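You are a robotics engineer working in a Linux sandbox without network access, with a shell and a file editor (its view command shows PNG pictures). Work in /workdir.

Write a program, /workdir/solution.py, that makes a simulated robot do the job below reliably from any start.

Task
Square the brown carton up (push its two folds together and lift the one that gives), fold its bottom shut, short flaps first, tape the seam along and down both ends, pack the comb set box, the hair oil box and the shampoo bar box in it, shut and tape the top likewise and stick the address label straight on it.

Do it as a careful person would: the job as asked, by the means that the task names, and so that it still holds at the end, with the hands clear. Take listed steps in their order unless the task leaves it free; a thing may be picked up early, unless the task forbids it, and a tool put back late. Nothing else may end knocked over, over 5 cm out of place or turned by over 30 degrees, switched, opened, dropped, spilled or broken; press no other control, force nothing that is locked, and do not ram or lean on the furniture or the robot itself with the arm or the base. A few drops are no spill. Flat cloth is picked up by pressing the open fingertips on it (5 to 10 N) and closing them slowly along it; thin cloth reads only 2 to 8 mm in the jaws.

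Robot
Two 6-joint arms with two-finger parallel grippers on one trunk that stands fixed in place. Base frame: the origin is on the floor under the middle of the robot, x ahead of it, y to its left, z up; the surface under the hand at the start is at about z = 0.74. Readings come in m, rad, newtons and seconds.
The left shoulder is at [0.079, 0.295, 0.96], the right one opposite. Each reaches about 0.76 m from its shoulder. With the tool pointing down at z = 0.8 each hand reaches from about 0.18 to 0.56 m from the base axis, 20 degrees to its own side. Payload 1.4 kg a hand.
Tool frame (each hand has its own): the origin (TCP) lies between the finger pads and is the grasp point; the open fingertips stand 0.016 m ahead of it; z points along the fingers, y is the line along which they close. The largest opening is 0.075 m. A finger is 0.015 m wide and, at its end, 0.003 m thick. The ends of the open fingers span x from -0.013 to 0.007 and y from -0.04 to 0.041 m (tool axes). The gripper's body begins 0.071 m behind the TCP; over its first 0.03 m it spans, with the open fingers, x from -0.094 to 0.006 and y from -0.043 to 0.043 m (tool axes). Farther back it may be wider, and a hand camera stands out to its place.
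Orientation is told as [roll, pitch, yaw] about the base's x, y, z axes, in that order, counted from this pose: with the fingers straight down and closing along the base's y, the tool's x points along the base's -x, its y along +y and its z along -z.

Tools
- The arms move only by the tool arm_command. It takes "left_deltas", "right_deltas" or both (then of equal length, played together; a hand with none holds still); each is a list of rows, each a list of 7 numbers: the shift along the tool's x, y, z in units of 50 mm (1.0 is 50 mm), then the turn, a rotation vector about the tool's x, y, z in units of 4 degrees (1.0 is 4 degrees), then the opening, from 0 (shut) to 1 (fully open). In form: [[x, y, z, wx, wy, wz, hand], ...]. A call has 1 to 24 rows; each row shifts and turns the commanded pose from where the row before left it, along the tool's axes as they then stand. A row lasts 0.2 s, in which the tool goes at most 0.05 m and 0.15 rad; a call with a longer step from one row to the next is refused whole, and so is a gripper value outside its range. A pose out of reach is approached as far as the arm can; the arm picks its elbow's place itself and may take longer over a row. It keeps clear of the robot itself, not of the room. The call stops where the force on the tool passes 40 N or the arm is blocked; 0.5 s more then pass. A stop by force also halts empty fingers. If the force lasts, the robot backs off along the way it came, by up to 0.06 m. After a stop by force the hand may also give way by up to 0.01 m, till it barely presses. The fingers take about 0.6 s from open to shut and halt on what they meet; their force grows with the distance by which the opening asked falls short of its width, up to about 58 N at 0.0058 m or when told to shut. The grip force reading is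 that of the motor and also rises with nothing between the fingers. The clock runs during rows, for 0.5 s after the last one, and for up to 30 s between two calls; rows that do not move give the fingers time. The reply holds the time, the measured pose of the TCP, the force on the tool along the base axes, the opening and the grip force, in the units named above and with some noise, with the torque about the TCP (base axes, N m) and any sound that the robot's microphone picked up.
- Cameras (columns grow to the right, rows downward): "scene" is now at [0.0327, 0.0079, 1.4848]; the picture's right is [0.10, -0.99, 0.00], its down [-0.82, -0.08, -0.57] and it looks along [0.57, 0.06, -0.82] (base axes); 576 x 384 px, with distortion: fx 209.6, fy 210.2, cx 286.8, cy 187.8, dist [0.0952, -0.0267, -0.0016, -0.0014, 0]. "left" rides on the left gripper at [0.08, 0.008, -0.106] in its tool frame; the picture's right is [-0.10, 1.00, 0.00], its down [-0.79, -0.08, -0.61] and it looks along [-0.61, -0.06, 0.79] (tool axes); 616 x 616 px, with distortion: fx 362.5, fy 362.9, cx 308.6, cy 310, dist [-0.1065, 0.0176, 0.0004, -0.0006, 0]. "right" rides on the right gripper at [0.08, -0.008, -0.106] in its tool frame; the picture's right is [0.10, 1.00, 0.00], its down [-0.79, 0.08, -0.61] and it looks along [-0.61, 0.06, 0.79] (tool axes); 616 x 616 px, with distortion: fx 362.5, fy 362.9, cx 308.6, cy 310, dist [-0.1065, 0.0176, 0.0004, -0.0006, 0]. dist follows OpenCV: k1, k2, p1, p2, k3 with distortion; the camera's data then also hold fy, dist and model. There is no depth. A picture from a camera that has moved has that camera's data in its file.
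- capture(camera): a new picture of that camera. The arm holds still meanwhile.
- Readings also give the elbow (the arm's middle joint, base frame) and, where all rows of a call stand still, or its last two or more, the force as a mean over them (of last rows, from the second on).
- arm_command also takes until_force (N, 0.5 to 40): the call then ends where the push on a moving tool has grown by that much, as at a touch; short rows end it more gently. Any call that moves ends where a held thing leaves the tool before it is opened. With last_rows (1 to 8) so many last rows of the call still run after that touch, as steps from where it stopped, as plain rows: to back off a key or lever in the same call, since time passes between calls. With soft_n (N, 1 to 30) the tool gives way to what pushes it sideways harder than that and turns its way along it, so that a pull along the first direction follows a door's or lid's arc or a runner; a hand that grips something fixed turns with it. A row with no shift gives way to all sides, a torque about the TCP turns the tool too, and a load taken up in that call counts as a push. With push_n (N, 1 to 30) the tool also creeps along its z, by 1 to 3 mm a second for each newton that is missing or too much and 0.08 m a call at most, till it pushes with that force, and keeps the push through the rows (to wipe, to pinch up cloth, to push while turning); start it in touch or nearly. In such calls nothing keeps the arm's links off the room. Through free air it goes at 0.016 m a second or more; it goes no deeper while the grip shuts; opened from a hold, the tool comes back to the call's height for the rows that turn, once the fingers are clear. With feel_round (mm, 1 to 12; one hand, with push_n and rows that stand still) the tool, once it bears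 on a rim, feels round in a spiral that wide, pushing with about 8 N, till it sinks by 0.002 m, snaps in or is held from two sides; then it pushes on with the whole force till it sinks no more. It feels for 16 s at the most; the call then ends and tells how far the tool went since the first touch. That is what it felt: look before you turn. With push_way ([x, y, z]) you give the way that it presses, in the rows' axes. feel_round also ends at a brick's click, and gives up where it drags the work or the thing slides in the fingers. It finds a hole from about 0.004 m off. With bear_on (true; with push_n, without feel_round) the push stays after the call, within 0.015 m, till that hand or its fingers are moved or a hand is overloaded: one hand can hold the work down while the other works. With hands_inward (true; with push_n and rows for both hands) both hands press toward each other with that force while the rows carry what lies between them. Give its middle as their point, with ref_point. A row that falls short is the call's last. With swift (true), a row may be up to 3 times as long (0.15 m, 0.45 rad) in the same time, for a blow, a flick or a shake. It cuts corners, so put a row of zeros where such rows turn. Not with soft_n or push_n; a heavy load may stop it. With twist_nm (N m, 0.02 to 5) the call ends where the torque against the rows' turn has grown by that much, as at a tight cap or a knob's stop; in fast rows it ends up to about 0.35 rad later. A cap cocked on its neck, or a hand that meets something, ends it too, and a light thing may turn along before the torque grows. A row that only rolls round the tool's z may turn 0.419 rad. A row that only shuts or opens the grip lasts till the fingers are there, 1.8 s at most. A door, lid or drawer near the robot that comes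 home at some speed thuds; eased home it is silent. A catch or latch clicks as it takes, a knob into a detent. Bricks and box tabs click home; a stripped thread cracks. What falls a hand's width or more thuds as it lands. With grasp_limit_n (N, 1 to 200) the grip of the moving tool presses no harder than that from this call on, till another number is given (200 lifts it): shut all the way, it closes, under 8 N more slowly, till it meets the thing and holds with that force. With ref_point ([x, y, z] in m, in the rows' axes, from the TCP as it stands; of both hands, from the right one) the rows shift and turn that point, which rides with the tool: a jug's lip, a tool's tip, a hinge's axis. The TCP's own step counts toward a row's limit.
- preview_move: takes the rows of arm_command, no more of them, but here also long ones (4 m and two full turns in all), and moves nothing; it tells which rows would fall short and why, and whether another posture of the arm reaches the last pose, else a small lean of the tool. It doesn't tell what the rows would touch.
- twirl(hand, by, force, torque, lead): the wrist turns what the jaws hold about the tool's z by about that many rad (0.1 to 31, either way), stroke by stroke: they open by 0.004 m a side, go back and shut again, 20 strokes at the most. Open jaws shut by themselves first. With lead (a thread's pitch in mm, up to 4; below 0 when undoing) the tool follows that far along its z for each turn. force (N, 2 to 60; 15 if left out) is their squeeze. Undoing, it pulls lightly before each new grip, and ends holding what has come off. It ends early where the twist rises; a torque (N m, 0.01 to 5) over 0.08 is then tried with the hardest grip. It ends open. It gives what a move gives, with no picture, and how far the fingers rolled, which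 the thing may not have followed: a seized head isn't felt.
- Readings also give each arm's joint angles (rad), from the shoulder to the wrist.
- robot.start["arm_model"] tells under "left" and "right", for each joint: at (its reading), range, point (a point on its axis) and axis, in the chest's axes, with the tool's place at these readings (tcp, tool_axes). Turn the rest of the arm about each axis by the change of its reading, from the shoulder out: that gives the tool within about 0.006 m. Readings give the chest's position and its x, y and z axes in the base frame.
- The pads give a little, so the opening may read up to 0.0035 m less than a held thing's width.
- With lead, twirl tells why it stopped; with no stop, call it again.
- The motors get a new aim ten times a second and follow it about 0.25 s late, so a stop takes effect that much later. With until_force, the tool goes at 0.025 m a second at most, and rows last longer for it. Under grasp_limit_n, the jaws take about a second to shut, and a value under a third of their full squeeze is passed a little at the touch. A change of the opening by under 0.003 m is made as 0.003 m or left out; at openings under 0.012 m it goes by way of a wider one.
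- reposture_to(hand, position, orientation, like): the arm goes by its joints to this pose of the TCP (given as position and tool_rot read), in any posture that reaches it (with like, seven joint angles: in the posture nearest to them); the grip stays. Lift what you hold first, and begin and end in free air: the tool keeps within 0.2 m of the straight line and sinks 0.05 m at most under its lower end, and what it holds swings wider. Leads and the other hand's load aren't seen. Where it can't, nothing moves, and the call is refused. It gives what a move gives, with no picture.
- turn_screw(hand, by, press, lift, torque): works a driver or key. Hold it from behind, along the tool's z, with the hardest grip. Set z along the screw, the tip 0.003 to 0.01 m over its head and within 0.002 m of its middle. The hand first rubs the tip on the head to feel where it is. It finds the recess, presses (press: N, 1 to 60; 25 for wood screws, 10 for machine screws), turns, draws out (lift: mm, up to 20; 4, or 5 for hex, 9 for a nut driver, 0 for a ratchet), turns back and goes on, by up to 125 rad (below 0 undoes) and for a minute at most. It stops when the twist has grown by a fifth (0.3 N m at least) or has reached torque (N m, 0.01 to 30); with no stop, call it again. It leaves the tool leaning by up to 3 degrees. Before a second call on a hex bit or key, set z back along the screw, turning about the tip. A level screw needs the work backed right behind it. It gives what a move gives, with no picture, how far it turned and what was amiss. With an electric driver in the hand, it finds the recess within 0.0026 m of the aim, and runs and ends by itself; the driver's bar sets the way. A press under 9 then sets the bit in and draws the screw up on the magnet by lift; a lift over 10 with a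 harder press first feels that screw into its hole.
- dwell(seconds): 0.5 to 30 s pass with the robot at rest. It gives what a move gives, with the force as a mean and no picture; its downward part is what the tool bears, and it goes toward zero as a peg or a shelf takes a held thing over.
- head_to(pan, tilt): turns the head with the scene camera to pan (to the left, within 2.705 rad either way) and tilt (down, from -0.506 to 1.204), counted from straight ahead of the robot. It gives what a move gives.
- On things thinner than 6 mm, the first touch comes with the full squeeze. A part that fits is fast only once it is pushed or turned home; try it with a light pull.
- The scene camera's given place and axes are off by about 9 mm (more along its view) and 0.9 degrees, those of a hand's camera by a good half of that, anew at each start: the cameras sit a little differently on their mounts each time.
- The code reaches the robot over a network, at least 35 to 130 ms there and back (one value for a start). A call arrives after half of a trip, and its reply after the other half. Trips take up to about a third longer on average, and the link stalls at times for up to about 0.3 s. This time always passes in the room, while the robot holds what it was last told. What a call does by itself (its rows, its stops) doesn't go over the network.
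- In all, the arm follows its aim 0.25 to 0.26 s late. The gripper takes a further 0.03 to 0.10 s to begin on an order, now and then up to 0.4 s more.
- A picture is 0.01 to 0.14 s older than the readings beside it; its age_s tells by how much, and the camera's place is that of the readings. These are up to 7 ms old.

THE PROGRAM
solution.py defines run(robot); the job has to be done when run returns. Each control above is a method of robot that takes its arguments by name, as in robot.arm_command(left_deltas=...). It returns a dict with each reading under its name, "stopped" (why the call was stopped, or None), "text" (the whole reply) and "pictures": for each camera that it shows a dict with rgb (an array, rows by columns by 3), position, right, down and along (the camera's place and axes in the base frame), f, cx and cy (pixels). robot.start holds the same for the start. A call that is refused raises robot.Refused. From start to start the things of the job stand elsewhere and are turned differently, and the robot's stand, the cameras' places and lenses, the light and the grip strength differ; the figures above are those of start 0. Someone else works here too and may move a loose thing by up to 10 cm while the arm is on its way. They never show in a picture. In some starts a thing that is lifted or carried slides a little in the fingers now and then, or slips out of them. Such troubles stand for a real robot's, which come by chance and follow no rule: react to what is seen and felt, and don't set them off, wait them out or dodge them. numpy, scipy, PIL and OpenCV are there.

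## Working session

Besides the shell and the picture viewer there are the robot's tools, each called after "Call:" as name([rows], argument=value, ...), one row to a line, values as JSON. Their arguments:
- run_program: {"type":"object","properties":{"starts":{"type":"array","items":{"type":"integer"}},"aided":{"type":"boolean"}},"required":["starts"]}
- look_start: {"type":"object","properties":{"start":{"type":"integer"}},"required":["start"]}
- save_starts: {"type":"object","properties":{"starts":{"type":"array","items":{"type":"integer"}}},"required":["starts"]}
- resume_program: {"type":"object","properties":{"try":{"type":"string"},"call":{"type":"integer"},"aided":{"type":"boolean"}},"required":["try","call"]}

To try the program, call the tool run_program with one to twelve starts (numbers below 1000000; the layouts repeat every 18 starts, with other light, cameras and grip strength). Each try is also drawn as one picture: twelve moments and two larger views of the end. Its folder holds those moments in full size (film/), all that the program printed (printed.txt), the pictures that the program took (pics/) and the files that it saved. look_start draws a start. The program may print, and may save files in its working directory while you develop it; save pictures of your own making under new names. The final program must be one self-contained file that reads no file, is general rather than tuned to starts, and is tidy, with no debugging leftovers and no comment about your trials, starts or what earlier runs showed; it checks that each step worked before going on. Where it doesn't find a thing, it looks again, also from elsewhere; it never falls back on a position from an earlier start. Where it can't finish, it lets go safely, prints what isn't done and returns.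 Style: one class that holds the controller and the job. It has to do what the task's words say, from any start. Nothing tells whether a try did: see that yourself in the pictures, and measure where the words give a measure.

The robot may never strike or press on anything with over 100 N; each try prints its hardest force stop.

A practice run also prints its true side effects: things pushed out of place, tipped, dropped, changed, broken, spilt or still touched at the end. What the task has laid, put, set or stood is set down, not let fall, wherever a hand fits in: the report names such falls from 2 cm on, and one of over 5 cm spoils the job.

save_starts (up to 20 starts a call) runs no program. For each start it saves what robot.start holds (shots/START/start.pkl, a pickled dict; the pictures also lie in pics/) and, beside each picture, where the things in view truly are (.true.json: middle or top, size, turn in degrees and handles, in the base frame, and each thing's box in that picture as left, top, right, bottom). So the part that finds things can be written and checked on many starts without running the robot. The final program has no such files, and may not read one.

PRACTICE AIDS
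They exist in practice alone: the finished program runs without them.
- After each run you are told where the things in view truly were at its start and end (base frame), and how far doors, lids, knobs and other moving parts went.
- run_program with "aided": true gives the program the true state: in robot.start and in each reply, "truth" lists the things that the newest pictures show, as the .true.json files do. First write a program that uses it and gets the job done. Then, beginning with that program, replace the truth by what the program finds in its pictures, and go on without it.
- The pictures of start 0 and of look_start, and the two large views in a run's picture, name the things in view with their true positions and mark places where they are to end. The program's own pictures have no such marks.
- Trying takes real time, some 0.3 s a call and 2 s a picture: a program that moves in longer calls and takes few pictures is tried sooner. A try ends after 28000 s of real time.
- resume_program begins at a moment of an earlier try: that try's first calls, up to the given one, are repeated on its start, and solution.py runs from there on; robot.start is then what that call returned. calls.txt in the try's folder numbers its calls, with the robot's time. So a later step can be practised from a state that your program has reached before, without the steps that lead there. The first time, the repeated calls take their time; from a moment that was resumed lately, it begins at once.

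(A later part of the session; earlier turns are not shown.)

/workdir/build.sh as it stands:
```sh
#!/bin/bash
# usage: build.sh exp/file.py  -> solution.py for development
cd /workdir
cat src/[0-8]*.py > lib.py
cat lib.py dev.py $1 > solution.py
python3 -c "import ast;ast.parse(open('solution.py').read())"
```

```bash
cd /workdir && cat src/25_things.py
```

```text
    # ------------------------------------------------------------------ things

    # A thing's state is its position, its roll, pitch and yaw. A box's goes on with its size; the carton's with the
    # angle of its corners and those of its four upper flaps. The carton's frame lies on the table, under the middle
    # of what it rests on.

    @staticmethod
    def frame_of(state):
        return pose(state[:3], rot(Z, state[5]) @ rot(Y, state[4]) @ rot(X, state[3]))

    def place(self, name):
        return self.frame_of(self.things[name])

    def put(self, name, frame):
        """Note a thing's new place."""
        angles = Rotation.from_matrix(frame[:3, :3]).as_euler("xyz", degrees=True)
        self.things[name] = np.r_[frame[:3, 3], angles, self.things[name][6:]]

    def size(self, name):
        """A box's width, length and height, as it lies."""
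        return self.things[name][6:] if name in BOXES else np.zeros(3)

    def bend(self, **angles):
        """Note new angles of the carton's corners and flaps."""
        self.things["carton"] = self.things["carton"].copy()
        for name, angle in angles.items():
            self.things["carton"][ANGLES[name]] = angle

    def angle(self, name):
        return self.things["carton"][ANGLES[name]]

    def rim(self, frame=None):
        """The frame in the middle of the standing carton's upper rim."""
        frame = self.place("carton") if frame is None else frame
        return frame @ pose((HEIGHT + (0.0025 if self.stance == "upright" else FLAP + 0.001)) * Z)

    def carton_parts(self, corner, flaps):
        across = WIDTH * (rot(Z, corner) @ -Y)
        corners = [sx * across / 2 + sy * LENGTH / 2 * Y for sx, sy in ((-1, -1), (-1, 1), (1, 1), (1, -1), (-1, -1))]
        middle = {"lying": pose((0, across[1] / 2, BOARD + across[0] / 2), rot(Y, -90)),
                  "upside down": pose((HEIGHT / 2 + 0.0015 + FLAP) * Z), "upright": pose((HEIGHT / 2 + 0.003) * Z),
                  "on its side": pose((FLAP / 2 - 0.001, 0, 0.0865), rot(Y, -90))}[self.stance]
        parts = []
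        for i, (a, b) in enumerate(zip(corners, corners[1:])):
            span, along = np.linalg.norm(b - a), unit(b - a)
            inward = np.cross(along, Z)
            wall = middle @ pose((a + b - inward * BOARD) / 2, np.column_stack([inward, along, Z]))
            hinge = HEIGHT / 2 + (0.0015, -0.0025)[i % 2]
            parts.append((wall, (0.003, span + BOARD, 2 * hinge)))
            parts.append((wall @ pose(hinge * Z, rot(Y, flaps[i])) @ pose(FLAP / 2 * Z), (0.003, span - BOARD, FLAP)))
            if self.stance in ("lying", "upside down"):
                parts.append((wall @ pose(-(hinge + FLAP / 2) * Z), (0.003, span - BOARD, FLAP)))
        return parts + [(middle @ pose(-HEIGHT / 2 * Z), (WIDTH, LENGTH, 0.003))] * (self.stance == "on its side")

    def parts(self, name, state=None, whole=False):
        """The boxes of a thing that have its colour; with `whole`, the others too."""
        state = self.things[name] if state is None else state
        if name == "carton":
            parts = self.carton_parts(state[6], state[7:])
        elif name == "gun":
            across, thick = (.106, .054) if whole else (.0725, .001)
            parts = [(pose(HUB - thick / 2 * Z, rot(Z, a)), (across, across / 5, thick)) for a in np.arange(8) * 22.5]
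            if abs(state[3]) > 90 and not whole:
                # From below, the gun's plate hides most of its hub.
                parts = [(pose((HUB[0], HUB[1] + y, 0.003)), (2 * np.sqrt(.037 ** 2 - y ** 2), .009, .001)) for y in (.014, .023, .032)]
            parts += [(pose((.12, -.04, .027)), (.07, .05, .054))] * whole + [(pose(HANDLE), (.128, .019, .03))]
        elif name == "label":
            parts = [(pose(), LABEL)]
        else:
            parts = [(pose(), state[6:])]
        frame = self.frame_of(state)
        return [(frame @ local, size) for local, size in parts]

    def obstacles(self, *left_out):
        """The boxes of everything known that no hand holds, by name."""
        return {n: [self.fixtures[n]] if n in self.fixtures else self.parts(n, whole=True)
                for n in [*self.fixtures, *self.things] if n not in (*left_out, *self.held.values())}

    def surroundings(self, *left_out):
        return solids(sum(self.obstacles(*left_out).values(), []))

    # ------------------------------------------------------------------ seeing

    @staticmethod
    def chroma(rgb):
        light = np.log(np.maximum(rgb.astype(np.float32), 0) + 4)
        return light[..., ::2] - light[..., 1:2]

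    def balance(self, views):
        """Find each camera's cast, from where greys, the table and the carton lie among its colours."""
        casts = np.stack(np.meshgrid(np.arange(-12, 25), np.arange(-36, -3), indexing="ij"), -1).reshape(-1, 2)
        for camera in CAMERAS:
            rgb = np.vstack([cv2.blur(v["rgb"], (3, 3))[::3, ::3].reshape(-1, 3) for v in views if v["camera"] == camera])
            counts = np.histogram2d(*self.chroma(rgb[rgb[:, 1] > 45]).T, 200, [(-1.005, 0.995)] * 2)[0]
            density = np.log(cv2.GaussianBlur(counts, (0, 0), 1.5) + 1)
            spots = [casts + 100 + np.round(np.array(COLOURS[c][0]) * 100).astype(int) for c in ("grey", "table", "brown")]
            self.table_colour[camera] = casts[np.argmax(sum(density[tuple(s.T)] for s in spots))] / 100

    def share(self, view, rgb, colours):
        """How much nearer (0 to 1) pixel values are to these colours than to any other."""
        if colours == ("white",):
            if "white" not in view:
                sample = view["rgb"][::4, ::4]
                table = sample[self.share(view, sample, ("table",)) > 0.7, 1]
                view["white"] = 0.75 * np.percentile(table, 70) if len(table) > 50 else 90
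            return np.minimum(self.share(view, rgb, ("grey",)), np.clip(0.5 + 1.5 * (rgb[..., 1] / view["white"] - 1), 0, 1))
        chroma = self.chroma(rgb) - self.table_colour[view["camera"]].astype(np.float32)
        if colours == ("brown",):
            # The carton's dark inside, lit by its own walls, is more strongly coloured.
            chroma *= np.clip(rgb[..., 1:2] / np.float32(42), 0.6, 1)
        nearest = [np.inf, np.inf]
        for colour, samples in COLOURS.items():
            for u, v in samples:
                distance = np.hypot(chroma[..., 0] - u, chroma[..., 1] - v)
                nearest[colour in colours] = np.minimum(nearest[colour in colours], distance)
        return nearest[0] / (nearest[0] + nearest[1])

    def clear_of_robot(self, view):
        """Mask of the pixels that the robot does not hide."""
        if "clear" not in view:
            rim = np.vstack([np.linspace(a, b, 20) for a, b in itertools.combinations(CORNERS[1::2], 2)])
            groups = [rim * TRUNK[1] + TRUNK[0]]
            for h, (q, width) in view["arms"].items():
                centres, radii = self.balls(h, self.true_pose(h, q), width, loaded=False)
                shells = centres[:, None] + (radii[:, None, None] + 0.002) * np.vstack([CORNERS * 1.3, np.eye(3), -np.eye(3)])
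                members = [range(8), range(8, 16), range(16, 20), [18, 20, 21], [19, 22, 23, 24, 25],
                           range(25, 31), range(30, 34)]
                if view["camera"] == h:
                    del members[3]
                groups += [shells[list(m)].reshape(-1, 3) for m in members]
            view["clear"] = view["valid"].copy()
            for points in groups:
                ahead = points[apply(inverse(view["frame"]), points)[:, 2] > 0.02]
                if len(ahead) > 2:
                    cv2.fillConvexPoly(view["clear"], cv2.convexHull(self.project(view, ahead).astype(np.int32)), 0)
        return view["clear"]

    def sample(self, view, pixels):
        """Values at a grid of pixels, and which of them show something besides the robot."""
        pixels = np.clip(pixels, -9, 2000).astype(np.float32)
        rgb = cv2.remap(view["rgb"].astype(np.float32), pixels, None, cv2.INTER_LINEAR)
        return rgb, cv2.remap(self.clear_of_robot(view), pixels, None, cv2.INTER_NEAREST) > 0

    @staticmethod
    def grid(xs, ys, height):
        return np.stack(np.meshgrid(np.arange(*xs, CELL), np.arange(*ys, CELL), height, indexing="ij"), -1)[:, :, 0]

    def patches(self, view, rgb, colours):
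        """Where a picture shows these colours; print on white counts as white."""
        mask = np.uint8(self.share(view, rgb, colours) > 0.5)
        return cv2.morphologyEx(mask, cv2.MORPH_CLOSE, np.ones((5, 5))) if colours == ("white",) else mask

    def top_view(self, views, colours, height):
        """A map of one height: from +1 where all views show these colours to -1 where none does."""
        grid = self.grid(*MAP, height)
        hits, seen = np.zeros((2,) + grid.shape[:2], np.float32)
        for view in views:
            rgb, clear = self.sample(view, self.project(view, grid))
            hits += clear * self.patches(view, rgb, colours)
            seen += clear
        return (2 * hits - seen) / (seen + 0.2)

    def best_match(self, evidence, template, turns):
        """Score, x, y and yaw at which a square template fits a map best."""
        best, middle = (-np.inf,), (len(template) - 1) / 2
        for yaw in turns:
            turn = cv2.getRotationMatrix2D((middle, middle), float(yaw), 1)
            score = cv2.filter2D(evidence, -1, cv2.warpAffine(template.astype(np.float32), turn, template.shape),
                                 borderType=cv2.BORDER_CONSTANT)
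            i, j = np.unravel_index(score.argmax(), score.shape)
            best = max(best, (score[i, j] / np.abs(template).sum(), MAP[0][0] + i * CELL, MAP[1][0] + j * CELL, yaw))
        return best

    def search(self, name, views, turns):
        """Move a thing's state to where its footprint best covers its colour, at any of these yaws."""
        state = self.things[name] * np.r_[0, 0, 1, 1, 1, 0, np.ones(len(self.things[name]) - 6)]
        frames, sizes = solids(self.parts(name, state))
        top = np.max(frames[:, 2, 3] + np.sum(np.abs(frames[:, 2, :3]) * sizes, 1) / 2)
        reach = (np.max(np.linalg.norm(frames[:, :2, 3], axis=1) + np.linalg.norm(sizes, axis=1) / 2) // CELL + 5) * CELL
        cells = self.grid((-reach, reach + CELL / 2), (-reach, reach + CELL / 2), 2.0)
        lines = unit((0.002, 0.002, -1)) * np.ones((cells[..., 0].size, 1))
        inside = binary_fill_holes(np.isfinite(first_hit(cells.reshape(-1, 3), lines, frames, sizes + 0.002)).reshape(cells.shape[:2]))
        template = 1.7 * inside - 0.7 * binary_dilation(inside, iterations=4)
        evidence = self.top_view(views, self.colours[name], top - 0.002)
        taken = distances(self.grid(*MAP, TABLE + 0.02).reshape(-1, 3), *self.surroundings(name, *self.fixtures)).min(1, initial=1) < 0.004
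        evidence[taken.reshape(evidence.shape)] = -0.3
        state[[0, 1, 5]] = self.best_match(evidence, template, turns)[1:]
        self.things[name] = state

    def outline(self, view, name, radius, colours):
        """Seek a thing's outline within so many pixels of where it is expected.

        Returns how many points of it are in sight and, for those found, their part, place, normal and pixel.
        """
        frames, sizes = solids(self.parts(name))
        part, local, along = edge_points(sizes, 0.014 if name == "carton" else 0.008)
        origin, axes = view["frame"][:3, 3], view["frame"][:3, :3]
        points = placed(frames[part], local)
        pixels = self.project(view, points)
        tangent = self.project(view, placed(frames[part], local + 0.004 * along)) - pixels
        normals = tangent[:, ::-1] * (1, -1) / (np.linalg.norm(tangent, axis=1, keepdims=True) + 1e-9)
        covered = [np.isfinite(first_hit(origin, self.sight_lines(view, pixels + s * normals) @ axes.T, frames, sizes)) for s in (-0.3, 0.3)]
        normals[covered[1]] *= -1
        keep = np.flatnonzero((covered[0] != covered[1]) & (np.linalg.norm(tangent, axis=1) > 0.4)
                              & np.all((pixels > 0) & (pixels < view["rgb"].shape[1::-1]), axis=1))
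        hidden = first_hit(origin, self.sight_lines(view, pixels[keep]) @ axes.T, *self.surroundings(name))
        keep = keep[hidden > np.linalg.norm(points[keep] - origin, axis=1) - 0.012]
        if len(keep) == 0:
            return 0, keep, local[keep], normals[keep], pixels[keep]
        offsets = np.arange(-radius - 4, radius + 4.1, 0.5)
        rgb, clear = self.sample(view, pixels[keep, None] + offsets[:, None] * normals[keep, None])
        total = np.cumsum(np.clip(2 * self.share(view, cv2.blur(rgb, (2, 1)), colours) - 0.5, 0, 1), axis=1)
        drop = (2 * total[:, 8:-8] - total[:, :-16] - total[:, 16:]) / 8
        best = np.argmax(drop - 0.25 * (offsets[8:-8] / radius) ** 2, axis=1)
        rows = np.arange(len(keep))
        slope = np.sum((rgb[:, 2:] - rgb[:, :-2]) ** 2, axis=2)
        near = best[:, None] + 7 + np.arange(-3, 4)
        weights = slope[rows[:, None], near] ** 2 + 1e-9
        offset = np.sum(offsets[near + 1] * weights, axis=1) / weights.sum(1)
        in_sight = clear[:, 2 * radius:2 * radius + 17].all(1)
        found = clear[rows[:, None], best[:, None] + np.arange(17)].all(1) & (drop[rows, best] > 0.4)
        keep = keep[found]
        return in_sight.sum(), part[keep], local[keep], normals[keep], pixels[keep] + offset[found, None] * normals[keep]

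    def fit(self, spreads, views, radii=(12, 8, 4, 3), cameras=False):
        """Fit things to their outlines; `spreads` tells for each how far each number of its state may be off.

        With `cameras`, the robot's errors are fitted too. Returns for each thing the part of its outline that was
        found where it now belongs, and how many points that are.
        """
        prior = {n: self.things[n] for n in spreads}
        free = {n: np.flatnonzero(spreads[n]) for n in spreads}
        cuts = np.cumsum([len(f) for f in free.values()])
        x = np.r_[np.zeros(cuts[-1]), np.concatenate([self.errors[c] for c in CAMERAS]) / ERROR_SPREAD if cameras else []]

        def states(x):
            changed = {n: prior[n].copy() for n in spreads}
            for n, change in zip(spreads, np.split(x, cuts)):
                changed[n][free[n]] += change * np.array(spreads[n])[free[n]]
            return changed

        def misses(x):
            frames = {n: solids(self.parts(n, state))[0] for n, state in states(x).items()}
            errors = self.split_errors(x[cuts[-1]:]) if cameras else None
            eyes = [self.camera_frame(v, errors) if cameras else v["frame"] for v in views]
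            return np.concatenate([np.sum((self.project(views[i], placed(frames[n][part], local), eyes[i]) - pixels) * normals, 1)
                                   for i, n, _, part, local, normals, pixels in sights])

        def residuals(x):
            return np.r_[misses(x) * trust / 2, x[:cuts[-1]], self.error_prior(x[cuts[-1]:]) if cameras else []]

        for radius in radii:
            sights = [(i, n, *self.outline(v, n, radius, self.colours[n])) for i, v in enumerate(views) for n in spreads]
            for scale in (radius / 2, radius / 5):
                trust = 1 / np.sqrt(1 + (misses(x) / scale) ** 2) ** 1.5
                x = x + newton_step(residuals, x)
            self.things.update(states(x))
            if cameras:
                self.adopt_errors(x[cuts[-1]:], views)
        agree = np.abs(misses(x)) < 2
        owner = np.repeat([s[1] for s in sights], [len(s[3]) for s in sights])
        return {n: (agree[owner == n].sum() / (1 + sum(s[2] for s in sights if s[1] == n)), agree[owner == n].sum()) for n in spreads}
```

```bash
cd /workdir && sleep 400; grep -v "^   \(slide\|moved\|lay\|roll\|stand_up\|drawn\).*\]$" tmp/da.txt tmp/db.txt -h | cut -c1-200
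```

```text
LAYOUT 0 [ 0.482 -0.039  1.045] gun [ 0.476 -0.408  1.267]
     station whole(0,) 4.60 [ 0.417 -0.04   5.619]  3s
     station whole(180,) 2.38 [ 0.404 -0.038  4.972]  5s
     station drawn 555.34 [ 0.413 -0.051  4.91 ]  6s
   112s
LAYOUT 1 [0.377 0.007 2.9  ] gun [ 0.437 -0.354  1.607]
     station whole(0,) 4.62 [ 0.389 -0.033  0.071]  11s
     station whole(180,) 3.36 [ 0.42  -0.016  5.913]  5s
     station drawn 33.95 [ 0.416 -0.04  -3.707]  17s
   143s
LAYOUT 2 [ 0.421 -0.034 12.286] gun [ 0.458 -0.385  5.649]
     station whole(0,) 4.27 [ 0.42  -0.041  5.444]  4s
     station whole(180,) 4.15 [ 0.398 -0.047  5.028]  6s
     station drawn 474.63 [ 0.411 -0.039  6.379]  7s
   112s
LAYOUT 3 [  0.499  -0.044 -14.067] gun [ 0.489 -0.447  9.024]
     station whole(0,) 4.33 [ 0.422 -0.042  5.652]  4s
     station whole(180,) 3.52 [ 0.387 -0.052 -5.422]  6s
     station drawn 541.33 [ 0.42  -0.042  5.387]  7s
   117s
LAYOUT 5 [ 0.453 -0.068 -7.798] gun [ 0.438 -0.432  7.195]
   121s
LAYOUT 6 [0.485 0.014 8.183] gun [ 0.503 -0.37  11.382]
   91s
LAYOUT 8 [0.363 0.099 4.167] gun [  0.383  -0.334 -15.801]
     station whole(0,) 4.97 [ 0.419 -0.022  5.828]  14s
     station whole(180,) 4.98 [ 0.416 -0.035  2.955]  13s
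     station drawn 8.58 [ 0.392 -0.033  3.235]  24s
   254s
LAYOUT 9 [ 0.421 -0.051  5.294] gun [ 0.44  -0.415 14.195]
   134s
LAYOUT 17 [  0.386  -0.263 -32.23 ] gun [  0.107  -0.568 -35.436]
     station whole 21.48 [  0.405  -0.261 -32.045] right-body=16.6@slide_flat+16 right-reach=1.7@stand_up+14 carton-feeder=1.5@open_up+40 carton-shampoo bar box=1.0@open_up+40 left-body=0.5@press+1 23
   open_up(133,) 1.05 {'along': 0.038, 'tilt': 27.0, 'lean': 11.0, 'pitch': 60.0, 'swing': 35.0, 'pin': 0.009} carton-shampoo bar box=0.7@open_up+40 carton-feeder=0.2@open_up+40 6s
     station aside('hair oil box', 0) 43.38 [ 0.34  -0.165 31.399]  16s
   aside('hair oil box', 180) [ 0.417  0.426 -0.392 -0.004 13.301 -2.269]
     station aside('shampoo bar box', 0) 70.62 [ 0.361 -0.173  4.026]  16s
   aside('shampoo bar box', 180) [ 0.493  0.432 -1.632 -0.004 16.241  5.328]
     station whole(0,) 2.97 [  0.369  -0.096 -30.798] carton-table=0.2@slide_standing+12 19s
   549s
LAYOUT 10 [ 0.333 -0.    -5.075] gun [ 0.378 -0.396 26.747]
     station whole 1.02 [ 0.45  -0.037  0.96 ] carton-leaflet=0.2@slide_flat+10 35s
   open_up(133,) 1.11 {'along': -0.015, 'tilt': 25.0, 'lean': 20.0, 'pitch': 61.0, 'swing': 0.0, 'pin': -0.017} left-body=0.9@press+1 carton-leaflet=0.2@open_up+40 7s
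     station whole(0,) 2.65 [ 0.408 -0.027 -4.551]  7s
   234s
LAYOUT 11 [ 0.365 -0.064 -9.795] gun [ 0.374 -0.432  6.379]
   131s
LAYOUT 12 [ 0.489  0.001 -8.838] gun [ 0.459 -0.372  9.373]
     station whole(0,) 1.67 [ 0.419 -0.039  4.212]  5s
   106s
LAYOUT 13 [ 0.3   -0.061 -1.381] gun [ 0.324 -0.432 -1.757]
     station whole 2.35 [  0.428  -0.052 -14.882] right-gun=1.3@slide_flat+19 105s
   slide_flat 1.81 {'along': 0.027, 'tilt': 10.0, 'lean': 13.0, 'x': 0.428, 'y': -0.047, 'yaw': -16.0} right-gun=1.6@slide_flat+19 8s
   open_up(133,) 2.95 {'along': -0.004, 'tilt': 22.0, 'lean': 35.0, 'pitch': 61.0, 'swing': 30.0, 'pin': 0.025} carton-feeder=1.5@open_up+40 carton-label=1.0@open_up+40 left-body=0.5@pin_lip+9 9s
     station whole(0,) 6.55 [ 0.416 -0.046  3.872]  13s
     station whole(180,) 5.78 [ 0.378 -0.061 -4.793] left-body=3.5@take_box+18 left-hair oil box=1.4@take_box+18 left-tilt=0.7@take_box+13 88s
     station drawn 39.59 [ 0.415 -0.049  4.321]  23s
     station drawn 5.24 [ 0.416 -0.056  4.187]  27s
     station whole(0,) 3.16 [ 0.417 -0.047  4.405]  11s
     station whole(180,) 3.68 [ 0.399 -0.037  0.901] left-body=2.5@take_box+18 left-tilt=1.2@take_box+13 29s
     station drawn 39.59 [ 0.415 -0.049  4.321]  23s
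   562s
LAYOUT 14 [  0.485  -0.066 -20.716] gun [ 0.45  -0.461  8.83 ]
```

```bash
cd /workdir && sed -n '/LAYOUT 0/,/LAYOUT 1 /p' tmp/da.txt | cut -c1-120; sed -n '/LAYOUT 13/,$p' tmp/db.txt | grep -v station | cut -c1-120; timeout 550 python3 -u tmp/old/dry.py 13 10 1.0 | cut -c1-220
```

```text
LAYOUT 0 [ 0.482 -0.039  1.045] gun [ 0.476 -0.408  1.267]
   moved('move_gun', 0, 'then') [ 0.38 -0.53 45.    0.   13.    0.  ]
   slide_flat [ 0.    14.    10.     0.494 -0.061 -0.673]
   stand_up [ 0.42 -0.06 12.   30.  ]
   slide_standing(0,) [ 0.    60.     0.418 -0.075 47.521]
   lay('right',) [ 0.38 -0.53 45.    0.  ]
   roll [ 0.44  -0.069 15.977]
   roll [ 0.416 -0.061  9.213]
     station whole(0,) 4.60 [ 0.417 -0.04   5.619]  3s
     station whole(180,) 2.38 [ 0.404 -0.038  4.972]  5s
     station drawn 555.34 [ 0.413 -0.051  4.91 ]  6s
   drawn [ 0.049 45.219  0.005 16.291  1.666]
   slide_standing(0,) [ 0.    45.     0.459 -0.144  6.787]
   slide_standing(0,) [-13.988  57.886   0.423  -0.074  46.891]
   lay('right',) [ 0.38 -0.53 45.    0.  ]
   moved('move_gun', 0, None) [ 0.476 -0.408  1.267 13.     0.   ]
   112s
LAYOUT 1 [0.377 0.007 2.9  ] gun [ 0.437 -0.354  1.607]
LAYOUT 13 [ 0.3   -0.061 -1.381] gun [ 0.324 -0.432 -1.757]
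   moved('move_gun', 0, 'then') [ 0.372 -0.452 42.478 -3.742  4.12  12.965]
   slide_flat 1.81 {'along': 0.027, 'tilt': 10.0, 'lean': 13.0, 'x': 0.428, 'y': -0.047, 'yaw': -16.0} right-gun=1.6@sli
   open_up(133,) 2.95 {'along': -0.004, 'tilt': 22.0, 'lean': 35.0, 'pitch': 61.0, 'swing': 30.0, 'pin': 0.025} carton-f
   stand_up [ 0.416 -0.068 11.467 30.   ]
   slide_standing(0,) [ 0.    45.     0.42  -0.08  46.434]
   lay('right',) [ 0.372 -0.452 42.478  0.   ]
   roll [ 0.4   -0.136  4.596]
   roll [ 0.432 -0.11  -0.408]
   slide_standing(0,) [ 0.    45.     0.416 -0.048  4.467]
   slide_standing(0,) [17.412 45.079  0.413 -0.062  4.526]
   drawn [  0.036 134.997  -0.001  16.91    4.507]
   slide_standing(0,) [21.116 47.231  0.472 -0.143  5.261]
   slide_standing(0,) [-13.988  57.886   0.421  -0.086  44.907]
   lay('right',) [ 0.372 -0.452 42.478  0.   ]
   moved('move_gun', 0, None) [ 0.323 -0.447  1.518 23.305 -0.193]
   562s
LAYOUT 14 [  0.485  -0.066 -20.716] gun [ 0.45  -0.461  8.83 ]
   moved('move_gun', 0, 'then') [ 0.38 -0.53 45.    0.   13.    0.  ]
   stand_up [ 0.42 -0.06 12.   30.  ]
LAYOUT 13 [ 0.3   -0.061 -1.381] gun [ 0.324 -0.432 -1.757]
   moved(0, 'then') [ 0.375 -0.454 36.626 13.08  16.12 ]
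     station whole 6.58 [ 0.458 -0.054  2.127] right-gun=3.6@slide_flat+18 carton-feeder=1.5@open_up+39 carton-leaflet=0.8@stand_up+10 left-feeder=0.3@slide_flat+18 carton-label=0.2@open_up+39 40s
   slide_flat 3.91 {'x': 0.453, 'y': -0.052, 'yaw': 2.0, 'along': 0.045, 'tilt': 10.0, 'lean': 10.0} right-gun=2.7@slide_flat+18 left-feeder=0.9@slide_flat+18 carton-leaflet=0.3@slide_flat+10 6s
   open_up(133,) 2.46 {'along': 0.024, 'tilt': 14.0, 'lean': 26.0, 'pitch': 61.0, 'swing': 0.0} carton-feeder=1.5@open_up+39 left-body=0.5@press+1 carton-leaflet=0.3@open_up+39 7s
   slow way left withdraw+4 {'carton': array([ 0.032, -0.015,  0.222])} 0.88 0.09 3s
   stand_up [ 0.42 -0.06 12.   30.  ]
   slide_standing [ 0.433 -0.094 45.139  0.    60.   ]
   lay('right',) [ 0.375 -0.454 36.626]
   roll [ 0.406 -0.13   2.74 ]
   roll [ 0.431 -0.126  5.357]
     station take_box('comb set box',) 5.44 [ 0.459 -0.066  7.777] left-hair oil box=2.8@take_box+12 left-body=2.7@take_box+12 15s
     station drawn 32.43 [ 0.417 -0.035  4.168] left-label=0.9@slide_standing+14 5s
     station drawn 4.70 [ 0.422 -0.054  7.654]  6s
     station drawn 4.70 [ 0.422 -0.054  7.654]  6s
     station whole 4.64 [ 0.441 -0.042 12.502] left-hair oil box=3.3@take_box+12 left-body=1.3@take_box+12 14s
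   slide_standing [ 0.441 -0.042 12.502  0.    45.   ]
   slide_standing [ 0.482 -0.126  5.199  0.    45.   ]
   213s
```

```bash
cd /workdir && cat exp/all.py && ./build.sh exp/all.py && timeout 500 python3 tmp/fake2.py 2>&1 | tail -5; tail -3 /tmp/fake/log.txt | cut -c1-200
```

```text
def experiment(c): job(c)
  SEE #829 p211 carton q [0.9] [ 0.429 -0.077] 48.7 [90. 90. 92. 90. 92.] TRUE W=2  off [ 81. -24.] 40.7 tilt 0
  SEE #835 p214 label q [0.9] [ 0.452 -0.05 ] -41.3  off [-111. -228.] -38.3 tilt 0
=== MARK 13 at call 835 t=0 cpu=164
```

Call:
run_program(starts=[125,143,112,118,121,115,116,109,111,120,122,110], aided=true)

```text
start 125: the program ran to its end; ended at 401 s after 187 calls; force stops 0; side effects: none; picture: runs/089_start125/film.png
truly, at the start (base frame, m): brown carton middle [0.388, -0.263, 0.742], turned -122.0 degrees; comb set box middle [0.536, 0.074, 0.753], turned -146.0 degrees; brown carton inside top [0.351, -0.239, 0.828], turned -122.0 degrees; hair oil box middle [0.519, -0.074, 0.76], turned -131.0 degrees; shampoo bar box middle [0.552, -0.155, 0.756], turned -151.0 degrees; address label middle [0.675, -0.161, 0.815], turned -138.0 degrees; brown carton back wall middle [0.297, -0.407, 0.752], turned to 178.0 degrees (shut 90.0, open 0.0); brown carton back bottom flap middle [0.218, -0.356, 0.752], turned to 0.0 degrees (shut 90.0, open 0.0); brown carton back top flap middle [0.377, -0.457, 0.752], turned to 0.0 degrees (shut 90.0, open 0.0); brown carton left wall middle [0.407, -0.233, 0.749], turned to 2.0 degrees (shut 90.0, open 0.0); brown carton front bottom flap middle [0.309, -0.213, 0.742], turned to 0.0 degrees (shut 90.0, open 0.0); brown carton front top flap middle [0.468, -0.313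, 0.742], turned to 0.0 degrees (shut 90.0, open 0.0); brown carton left bottom flap middle [0.331, -0.185, 0.749], turned to 0.0 degrees (shut 90.0, open 0.0); brown carton left top flap middle [0.483, -0.282, 0.749], turned to 0.0 degrees (shut 90.0, open 0.0); red tape gun middle [0.113, -0.566, 0.769], turned -34.0 degrees; carton leaflet middle [0.585, -0.616, 0.873], turned -152.0 degrees
truly, at the end (base frame, m): brown carton middle [0.422, -0.235, 0.763], turned -117.0 degrees; comb set box middle [0.536, 0.074, 0.753], turned -146.0 degrees; brown carton inside top [0.377, -0.223, 0.848], turned -117.0 degrees; hair oil box middle [0.519, -0.074, 0.76], turned -131.0 degrees; shampoo bar box middle [0.553, -0.155, 0.756], turned -151.0 degrees; address label middle [0.675, -0.161, 0.815], turned -138.0 degrees; brown carton back bottom flap middle [0.262, -0.346, 0.758], turned to -0.8 degrees (shut 90.0, open 0.0); brown carton right bottom flap middle [0.25, -0.378, 0.745], turned to 1.2 degrees (shut 90.0, open 0.0); brown carton back wall middle [0.346, -0.388, 0.759], turned to 176.5 degrees (shut 90.0, open 0.0); brown carton front bottom flap middle [0.338, -0.193, 0.761], turned to 0.5 degrees (shut 90.0, open 0.0); brown carton left bottom flap middle [0.357, -0.165, 0.774], turned to -0.1 degrees (shut 90.0, open 0.0); brown carton left wall middle [0.437, -0.205, 0.776], turned to 3.5 degrees (shut 90.0, open 0.0); brown carton back top flap middle [0.43, -0.43, 0.761], turned to -0.0 degrees (shut 90.0, open 0.0); brown carton front top flap middle [0.506, -0.278, 0.765], turned to 0.6 degrees (shut 90.0, open 0.0); brown carton left top flap middle [0.518, -0.245, 0.778], turned to -0.2 degrees (shut 90.0, open 0.0); red tape gun middle [0.25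, -0.679, 0.769], turned 39.0 degrees
truly, parts that move: brown carton back wall turns from 90 (shut) to 0 (open) degrees: 178 at the start, 176.5 to 178 on the way, 176.5 at the end; brown carton back bottom flap turns from 90 (shut) to 0 (open) degrees: 0 at the start, -0.8 to 0 on the way, -0.8 at the end; brown carton back top flap turns from 90 (shut) to 0 (open) degrees: 0 at the start, 0 to 0 on the way, -0 at the end; brown carton left wall turns from 90 (shut) to 0 (open) degrees: 2 at the start, 2 to 3.5 on the way, 3.5 at the end; brown carton front bottom flap turns from 90 (shut) to 0 (open) degrees: 0 at the start, 0 to 0.5 on the way, 0.5 at the end; brown carton front top flap turns from 90 (shut) to 0 (open) degrees: 0 at the start, 0 to 0.6 on the way, 0.6 at the end; brown carton left bottom flap turns from 90 (shut) to 0 (open) degrees: 0 at the start, -0.1 to 0.3 on the way, -0.1 at the end; brown carton left top flap turns from 90 (shut) to 0 (open) degrees: 0 at the start, -0.2 to 0 on the way, -0.2 at the end

start 143: the program ran to its end; ended at 418 s after 198 calls; force stops 1, the hardest at 40 N; side effects: none; picture: runs/089_start143/film.png
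truly, at the start (base frame, m): brown carton middle [0.388, -0.263, 0.742], turned -122.0 degrees; comb set box middle [0.536, 0.074, 0.753], turned -146.0 degrees; brown carton inside top [0.351, -0.239, 0.828], turned -122.0 degrees; hair oil box middle [0.519, -0.074, 0.76], turned -131.0 degrees; shampoo bar box middle [0.552, -0.155, 0.756], turned -151.0 degrees; address label middle [0.675, -0.161, 0.815], turned -138.0 degrees; brown carton back bottom flap middle [0.218, -0.356, 0.752], turned to 0.0 degrees (shut 90.0, open 0.0); brown carton back wall middle [0.297, -0.407, 0.752], turned to 178.0 degrees (shut 90.0, open 0.0); brown carton front bottom flap middle [0.309, -0.213, 0.742], turned to 0.0 degrees (shut 90.0, open 0.0); brown carton left bottom flap middle [0.331, -0.185, 0.749], turned to 0.0 degrees (shut 90.0, open 0.0); brown carton left wall middle [0.407, -0.233, 0.749], turned to 2.0 degrees (shut 90.0, open 0.0); brown carton back top flap middle [0.377, -0.457, 0.752], turned to 0.0 degrees (shut 90.0, open 0.0); brown carton front top flap middle [0.468, -0.313, 0.742], turned to 0.0 degrees (shut 90.0, open 0.0); brown carton left top flap middle [0.483, -0.282, 0.749], turned to 0.0 degrees (shut 90.0, open 0.0); red tape gun middle [0.113, -0.566, 0.769], turned -34.0 degrees; carton leaflet middle [0.585, -0.616, 0.873], turned -152.0 degrees
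truly, at the end (base frame, m): brown carton middle [0.422, -0.247, 0.762], turned -115.0 degrees; comb set box middle [0.536, 0.074, 0.753], turned -146.0 degrees; brown carton inside top [0.377, -0.236, 0.848], turned -115.0 degrees; hair oil box middle [0.519, -0.074, 0.76], turned -131.0 degrees; shampoo bar box middle [0.552, -0.155, 0.756], turned -151.0 degrees; address label middle [0.675, -0.161, 0.815], turned -138.0 degrees; brown carton back bottom flap middle [0.264, -0.36, 0.758], turned to -0.3 degrees (shut 90.0, open 0.0); brown carton right bottom flap middle [0.253, -0.393, 0.745], turned to 0.7 degrees (shut 90.0, open 0.0); brown carton back wall middle [0.348, -0.401, 0.759], turned to 176.1 degrees (shut 90.0, open 0.0); brown carton front bottom flap middle [0.337, -0.206, 0.762], turned to 0.5 degrees (shut 90.0, open 0.0); brown carton left bottom flap middle [0.355, -0.177, 0.775], turned to -0.1 degrees (shut 90.0, open 0.0); brown carton left wall middle [0.436, -0.216, 0.776], turned to 3.9 degrees (shut 90.0, open 0.0); brown carton back top flap middle [0.433, -0.441, 0.761], turned to -0.2 degrees (shut 90.0, open 0.0); brown carton front top flap middle [0.506, -0.287, 0.764], turned to 0.4 degrees (shut 90.0, open 0.0); brown carton left top flap middle [0.518, -0.255, 0.777], turned to 0.1 degrees (shut 90.0, open 0.0); red tape gun middle [0.241, -0.664, 0.769], turned 36.0 degrees
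truly, parts that move: brown carton back bottom flap turns from 90 (shut) to 0 (open) degrees: 0 at the start, -0.3 to 0 on the way, -0.3 at the end; brown carton back wall turns from 90 (shut) to 0 (open) degrees: 178 at the start, 176.1 to 178 on the way, 176.1 at the end; brown carton front bottom flap turns from 90 (shut) to 0 (open) degrees: 0 at the start, 0 to 0.5 on the way, 0.5 at the end; brown carton left bottom flap turns from 90 (shut) to 0 (open) degrees: 0 at the start, -0.1 to 0.3 on the way, -0.1 at the end; brown carton left wall turns from 90 (shut) to 0 (open) degrees: 2 at the start, 2 to 3.9 on the way, 3.9 at the end; brown carton back top flap turns from 90 (shut) to 0 (open) degrees: 0 at the start, -0.2 to 0 on the way, -0.2 at the end; brown carton front top flap turns from 90 (shut) to 0 (open) degrees: 0 at the start, 0 to 0.4 on the way, 0.4 at the end; brown carton left top flap turns from 90 (shut) to 0 (open) degrees: 0 at the start, 0 to 0.1 on the way, 0.1 at the end

start 112: the program ran to its end; ended at 367 s after 183 calls; force stops 0; side effects: none; picture: runs/089_start112/film.png
truly, at the start (base frame, m): brown carton middle [0.445, 0.288, 0.742], turned -33.0 degrees; comb set box middle [0.221, 0.336, 0.753], turned -45.0 degrees; brown carton inside top [0.42, 0.251, 0.828], turned -33.0 degrees; hair oil box middle [0.226, 0.446, 0.76], turned -45.0 degrees; shampoo bar box middle [0.302, 0.491, 0.756], turned 114.0 degrees; address label middle [0.364, 0.571, 0.815], turned -32.0 degrees; brown carton left wall middle [0.415, 0.307, 0.749], turned to 2.0 degrees (shut 90.0, open 0.0); label feeder middle [0.378, 0.593, 0.777], turned -32.0 degrees; brown carton left top flap middle [0.465, 0.382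, 0.749], turned to 0.0 degrees (shut 90.0, open 0.0); brown carton left bottom flap middle [0.366, 0.232, 0.749], turned to 0.0 degrees (shut 90.0, open 0.0); brown carton front top flap middle [0.496, 0.366, 0.742], turned to 0.0 degrees (shut 90.0, open 0.0); brown carton front bottom flap middle [0.393, 0.21, 0.742], turned to 0.0 degrees (shut 90.0, open 0.0); brown carton back bottom flap middle [0.535, 0.116, 0.752], turned to 0.0 degrees (shut 90.0, open 0.0); brown carton right bottom flap middle [0.566, 0.1, 0.745], turned to -0.0 degrees (shut 90.0, open 0.0); brown carton back wall middle [0.586, 0.194, 0.752], turned to 178.0 degrees (shut 90.0, open 0.0); brown carton back top flap middle [0.638, 0.273, 0.752], turned to 0.0 degrees (shut 90.0, open 0.0)
truly, at the end (base frame, m): brown carton middle [0.482, 0.229, 0.742], turned -75.0 degrees; comb set box middle [0.221, 0.336, 0.753], turned -45.0 degrees; brown carton inside top [0.439, 0.218, 0.828], turned -75.0 degrees; hair oil box middle [0.226, 0.446, 0.76], turned -45.0 degrees; shampoo bar box middle [0.302, 0.491, 0.756], turned 114.0 degrees; address label middle [0.364, 0.571, 0.815], turned -32.0 degrees; brown carton left bottom flap middle [0.386, 0.239, 0.749], turned to 0.0 degrees (shut 90.0, open 0.0); brown carton front bottom flap middle [0.391, 0.205, 0.742], turned to 0.0 degrees (shut 90.0, open 0.0); brown carton left wall middle [0.473, 0.263, 0.749], turned to 2.0 degrees (shut 90.0, open 0.0); brown carton back bottom flap middle [0.436, 0.041, 0.752], turned to -0.0 degrees (shut 90.0, open 0.0); label feeder middle [0.378, 0.593, 0.777], turned -32.0 degrees; brown carton left top flap middle [0.559, 0.287, 0.748], turned to 0.3 degrees (shut 90.0, open 0.0); brown carton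 front top flap middle [0.572, 0.254, 0.742], turned to 0.0 degrees (shut 90.0, open 0.0); brown carton right bottom flap middle [0.449, 0.008, 0.745], turned to 0.4 degrees (shut 90.0, open 0.0)
truly, parts that move: brown carton left wall turns from 90 (shut) to 0 (open) degrees: 2 at the start, 2 to 2 on the way, 2 at the end; brown carton left top flap turns from 90 (shut) to 0 (open) degrees: 0 at the start, 0 to 0.3 on the way, 0.3 at the end; brown carton left bottom flap turns from 90 (shut) to 0 (open) degrees: 0 at the start, 0 to 0 on the way, 0 at the end; brown carton front top flap turns from 90 (shut) to 0 (open) degrees: 0 at the start, 0 to 0 on the way, 0 at the end; brown carton front bottom flap turns from 90 (shut) to 0 (open) degrees: 0 at the start, 0 to 0 on the way, 0 at the end; brown carton back bottom flap turns from 90 (shut) to 0 (open) degrees: 0 at the start, 0 to 0 on the way, -0 at the end; brown carton right bottom flap turns from 90 (shut) to 0 (open) degrees: -0 at the start, -0 to 0.4 on the way, 0.4 at the end; brown carton back wall turns from 90 (shut) to 0 (open) degrees: 178 at the start, 178 to 178 on the way, 178 at the end

start 118: the program ran to its end; ended at 1520 s after 976 calls; force stops 0; side effects: none; picture: runs/089_start118/film.png
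truly, at the start (base frame, m): brown carton middle [0.337, -0.001, 0.742], turned -95.0 degrees; comb set box middle [0.232, 0.249, 0.753], turned 87.0 degrees; brown carton inside top [0.293, 0.003, 0.828], turned -95.0 degrees; hair oil box middle [0.345, 0.321, 0.76], turned 55.0 degrees; shampoo bar box middle [0.377, 0.18, 0.756], turned -90.0 degrees; address label middle [0.501, 0.229, 0.815], turned -91.0 degrees; brown carton front bottom flap middle [0.244, 0.007, 0.742], turned to 0.0 degrees (shut 90.0, open 0.0); brown carton left bottom flap middle [0.251, 0.042, 0.749], turned to 0.0 degrees (shut 90.0, open 0.0); brown carton left wall middle [0.34, 0.034, 0.749], turned to 2.0 degrees (shut 90.0, open 0.0); brown carton back bottom flap middle [0.229, -0.162, 0.752], turned to 0.0 degrees (shut 90.0, open 0.0); brown carton back wall middle [0.323, -0.17, 0.752], turned to 178.0 degrees (shut 90.0, open 0.0); brown carton front top flap middle [0.431, -0.009, 0.742], turned to 0.0 degrees (shut 90.0, open 0.0); brown carton left top flap middle [0.43, 0.026, 0.749], turned to 0.0 degrees (shut 90.0, open 0.0); brown carton back top flap middle [0.416, -0.178, 0.752], turned to 0.0 degrees (shut 90.0, open 0.0); label feeder middle [0.527, 0.229, 0.777], turned -91.0 degrees; red tape gun middle [0.386, -0.396, 0.769], turned 28.0 degrees
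truly, at the end (base frame, m): brown carton middle [0.48, -0.048, 0.792], turned -49.0 degrees; address label middle [0.44, -0.089, 0.845], turned -140.0 degrees; brown carton back top flap middle [0.386, -0.138, 0.843], turned to 90.2 degrees (shut 90.0, open 0.0); brown carton back wall middle [0.353, -0.166, 0.792], turned to 92.3 degrees (shut 90.0, open 0.0); brown carton right top flap middle [0.467, -0.168, 0.839], turned to 89.9 degrees (shut 90.0, open 0.0); brown carton left top flap middle [0.366, -0.047, 0.834], turned to 96.6 degrees (shut 90.0, open 0.0); red tape gun middle [0.385, -0.396, 0.769], turned 28.0 degrees; brown carton front top flap middle [0.448, -0.076, 0.843], turned to 90.1 degrees (shut 90.0, open 0.0); brown carton back bottom flap middle [0.386, -0.138, 0.742], turned to 90.0 degrees (shut 90.0, open 0.0); brown carton left wall middle [0.337, -0.015, 0.792], turned to 87.7 degrees (shut 90.0, open 0.0); brown carton right wall middle [0.497, -0.199, 0.792], turned to 87.7 degrees (shut 90.0, open 0.0); brown carton front bottom flap middle [0.448, -0.076, 0.742], turned to 90.0 degrees (shut 90.0, open 0.0); label feeder middle [0.525, 0.231, 0.777], turned -93.0 degrees
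truly, parts that move: brown carton front bottom flap turns from 90 (shut) to 0 (open) degrees: 0 at the start, 0 to 90.7 on the way, 90 at the end; brown carton left bottom flap turns from 90 (shut) to 0 (open) degrees: 0 at the start, 0 to 161.4 on the way, 89.7 at the end; brown carton left wall turns from 90 (shut) to 0 (open) degrees: 2 at the start, 2 to 133.3 on the way, 87.7 at the end; brown carton back bottom flap turns from 90 (shut) to 0 (open) degrees: 0 at the start, -10.3 to 90.2 on the way, 90 at the end; brown carton back wall turns from 90 (shut) to 0 (open) degrees: 178 at the start, 46.7 to 178 on the way, 92.3 at the end; brown carton front top flap turns from 90 (shut) to 0 (open) degrees: 0 at the start, -8 to 90.1 on the way, 90.1 at the end; brown carton left top flap turns from 90 (shut) to 0 (open) degrees: 0 at the start, 0 to 159.7 on the way, 96.6 at the end; brown carton back top flap turns from 90 (shut) to 0 (open) degrees: 0 at the start, -0.2 to 90.3 on the way, 90.2 at the end

start 121: the program ran to its end; ended at 3706 s after 2042 calls; force stops 0; side effects: none; picture: runs/089_start121/film.png
truly, at the start (base frame, m): brown carton middle [0.305, -0.059, 0.742], turned -91.0 degrees; comb set box middle [0.201, 0.193, 0.753], turned -96.0 degrees; brown carton inside top [0.26, -0.058, 0.828], turned -91.0 degrees; hair oil box middle [0.281, 0.167, 0.76], turned -84.0 degrees; shampoo bar box middle [0.355, 0.201, 0.756], turned -85.0 degrees; address label middle [0.46, 0.175, 0.815], turned -67.0 degrees; brown carton left wall middle [0.306, -0.024, 0.749], turned to 2.0 degrees (shut 90.0, open 0.0); brown carton left bottom flap middle [0.216, -0.022, 0.749], turned to 0.0 degrees (shut 90.0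, open 0.0); brown carton front bottom flap middle [0.211, -0.057, 0.742], turned to 0.0 degrees (shut 90.0, open 0.0); brown carton left top flap middle [0.395, -0.026, 0.749], turned to 0.0 degrees (shut 90.0, open 0.0); label feeder middle [0.484, 0.185, 0.777], turned -67.0 degrees; brown carton front top flap middle [0.399, -0.061, 0.742], turned to 0.0 degrees (shut 90.0, open 0.0); brown carton back wall middle [0.301, -0.229, 0.752], turned to 178.0 degrees (shut 90.0, open 0.0); brown carton back bottom flap middle [0.207, -0.227, 0.752], turned to 0.0 degrees (shut 90.0, open 0.0); brown carton back top flap middle [0.395, -0.231, 0.752], turned to 0.0 degrees (shut 90.0, open 0.0); red tape gun middle [0.331, -0.431, 0.769], turned -1.0 degrees
truly, at the end (base frame, m): brown carton middle [0.502, -0.026, 0.792], turned -47.0 degrees; address label middle [0.464, -0.063, 0.845], turned -137.0 degrees; brown carton back top flap middle [0.409, -0.117, 0.843], turned to 90.2 degrees (shut 90.0, open 0.0); brown carton back wall middle [0.378, -0.147, 0.792], turned to 90.9 degrees (shut 90.0, open 0.0); brown carton left top flap middle [0.386, -0.029, 0.834], turned to 96.9 degrees (shut 90.0, open 0.0); brown carton right top flap middle [0.493, -0.144, 0.839], turned to 90.0 degrees (shut 90.0, open 0.0); red tape gun middle [0.332, -0.449, 0.769], turned 2.0 degrees; brown carton front top flap middle [0.471, -0.055, 0.843], turned to 90.2 degrees (shut 90.0, open 0.0); brown carton left wall middle [0.356, 0.002, 0.792], turned to 89.1 degrees (shut 90.0, open 0.0); brown carton back bottom flap middle [0.409, -0.117, 0.742], turned to 90.0 degrees (shut 90.0, open 0.0); label feeder middle [0.482, 0.187, 0.777], turned -69.0 degrees; brown carton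 right wall middle [0.523, -0.175, 0.792], turned to 89.1 degrees (shut 90.0, open 0.0)
truly, parts that move: brown carton left wall turns from 90 (shut) to 0 (open) degrees: 2 at the start, 2 to 135 on the way, 89.1 at the end; brown carton left bottom flap turns from 90 (shut) to 0 (open) degrees: 0 at the start, -0.1 to 161.7 on the way, 89.7 at the end; brown carton front bottom flap turns from 90 (shut) to 0 (open) degrees: 0 at the start, 0 to 90.7 on the way, 90.2 at the end; brown carton left top flap turns from 90 (shut) to 0 (open) degrees: 0 at the start, 0 to 160.4 on the way, 96.9 at the end; brown carton front top flap turns from 90 (shut) to 0 (open) degrees: 0 at the start, -8.8 to 90.2 on the way, 90.2 at the end; brown carton back wall turns from 90 (shut) to 0 (open) degrees: 178 at the start, 45 to 178 on the way, 90.9 at the end; brown carton back bottom flap turns from 90 (shut) to 0 (open) degrees: 0 at the start, -11.9 to 90.5 on the way, 90 at the end; brown carton back top flap turns from 90 (shut) to 0 (open) degrees: 0 at the start, -0.8 to 90.3 on the way, 90.2 at the end

start 115: the program ran to its end; ended at 1713 s after 1066 calls; force stops 0; side effects: none; picture: runs/089_start115/film.png
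truly, at the start (base frame, m): brown carton middle [0.488, -0.05, 0.742], turned -95.0 degrees; comb set box middle [0.385, 0.272, 0.753], turned 90.0 degrees; brown carton inside top [0.443, -0.046, 0.828], turned -95.0 degrees; hair oil box middle [0.479, 0.207, 0.76], turned -88.0 degrees; shampoo bar box middle [0.558, 0.168, 0.756], turned -73.0 degrees; address label middle [0.649, 0.185, 0.815], turned -90.0 degrees; brown carton back bottom flap middle [0.381, -0.212, 0.752], turned to 0.0 degrees (shut 90.0, open 0.0); brown carton front bottom flap middle [0.394, -0.043, 0.742], turned to 0.0 degrees (shut 90.0, open 0.0); brown carton left bottom flap middle [0.401, -0.008, 0.749], turned to 0.0 degrees (shut 90.0, open 0.0); brown carton back wall middle [0.474, -0.219, 0.752], turned to 178.0 degrees (shut 90.0, open 0.0); brown carton left wall middle [0.491, -0.015, 0.749], turned to 2.0 degrees (shut 90.0, open 0.0); brown carton back top flap middle [0.568, -0.227, 0.752], turned to 0.0 degrees (shut 90.0, open 0.0); brown carton front top flap middle [0.581, -0.057, 0.742], turned to 0.0 degrees (shut 90.0, open 0.0); brown carton left top flap middle [0.58, -0.022, 0.749], turned to 0.0 degrees (shut 90.0, open 0.0); label feeder middle [0.675, 0.185, 0.777], turned -90.0 degrees; red tape gun middle [0.524, -0.425, 0.769], turned -6.0 degrees
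truly, at the end (base frame, m): brown carton middle [0.501, -0.007, 0.792], turned -45.0 degrees; address label middle [0.465, -0.048, 0.845], turned -137.0 degrees; brown carton back top flap middle [0.413, -0.103, 0.843], turned to 90.2 degrees (shut 90.0, open 0.0); brown carton back wall middle [0.382, -0.133, 0.792], turned to 92.2 degrees (shut 90.0, open 0.0); brown carton left top flap middle [0.387, -0.013, 0.834], turned to 97.3 degrees (shut 90.0, open 0.0); brown carton right top flap middle [0.496, -0.127, 0.839], turned to 89.9 degrees (shut 90.0, open 0.0); brown carton left wall middle [0.356, 0.016, 0.792], turned to 87.8 degrees (shut 90.0, open 0.0); brown carton front top flap middle [0.47, -0.037, 0.843], turned to 89.9 degrees (shut 90.0, open 0.0); brown carton back bottom flap middle [0.413, -0.103, 0.742], turned to 90.0 degrees (shut 90.0, open 0.0); brown carton right wall middle [0.527, -0.157, 0.792], turned to 87.8 degrees (shut 90.0, open 0.0); red tape gun middle [0.522, -0.428, 0.769], turned -6.0 degrees
truly, parts that move: brown carton back bottom flap turns from 90 (shut) to 0 (open) degrees: 0 at the start, -9.7 to 90 on the way, 90 at the end; brown carton front bottom flap turns from 90 (shut) to 0 (open) degrees: 0 at the start, -1.5 to 90.6 on the way, 90 at the end; brown carton left bottom flap turns from 90 (shut) to 0 (open) degrees: 0 at the start, 0 to 163.1 on the way, 89.7 at the end; brown carton back wall turns from 90 (shut) to 0 (open) degrees: 178 at the start, 46.3 to 178 on the way, 92.2 at the end; brown carton left wall turns from 90 (shut) to 0 (open) degrees: 2 at the start, 2 to 133.7 on the way, 87.8 at the end; brown carton back top flap turns from 90 (shut) to 0 (open) degrees: 0 at the start, -1 to 90.3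 on the way, 90.2 at the end; brown carton front top flap turns from 90 (shut) to 0 (open) degrees: 0 at the start, -5.2 to 89.9 on the way, 89.9 at the end; brown carton left top flap turns from 90 (shut) to 0 (open) degrees: 0 at the start, 0 to 160.9 on the way, 97.3 at the end

start 116: the program ran to its end; ended at 1710 s after 1088 calls; force stops 0; side effects: none; picture: runs/089_start116/film.png
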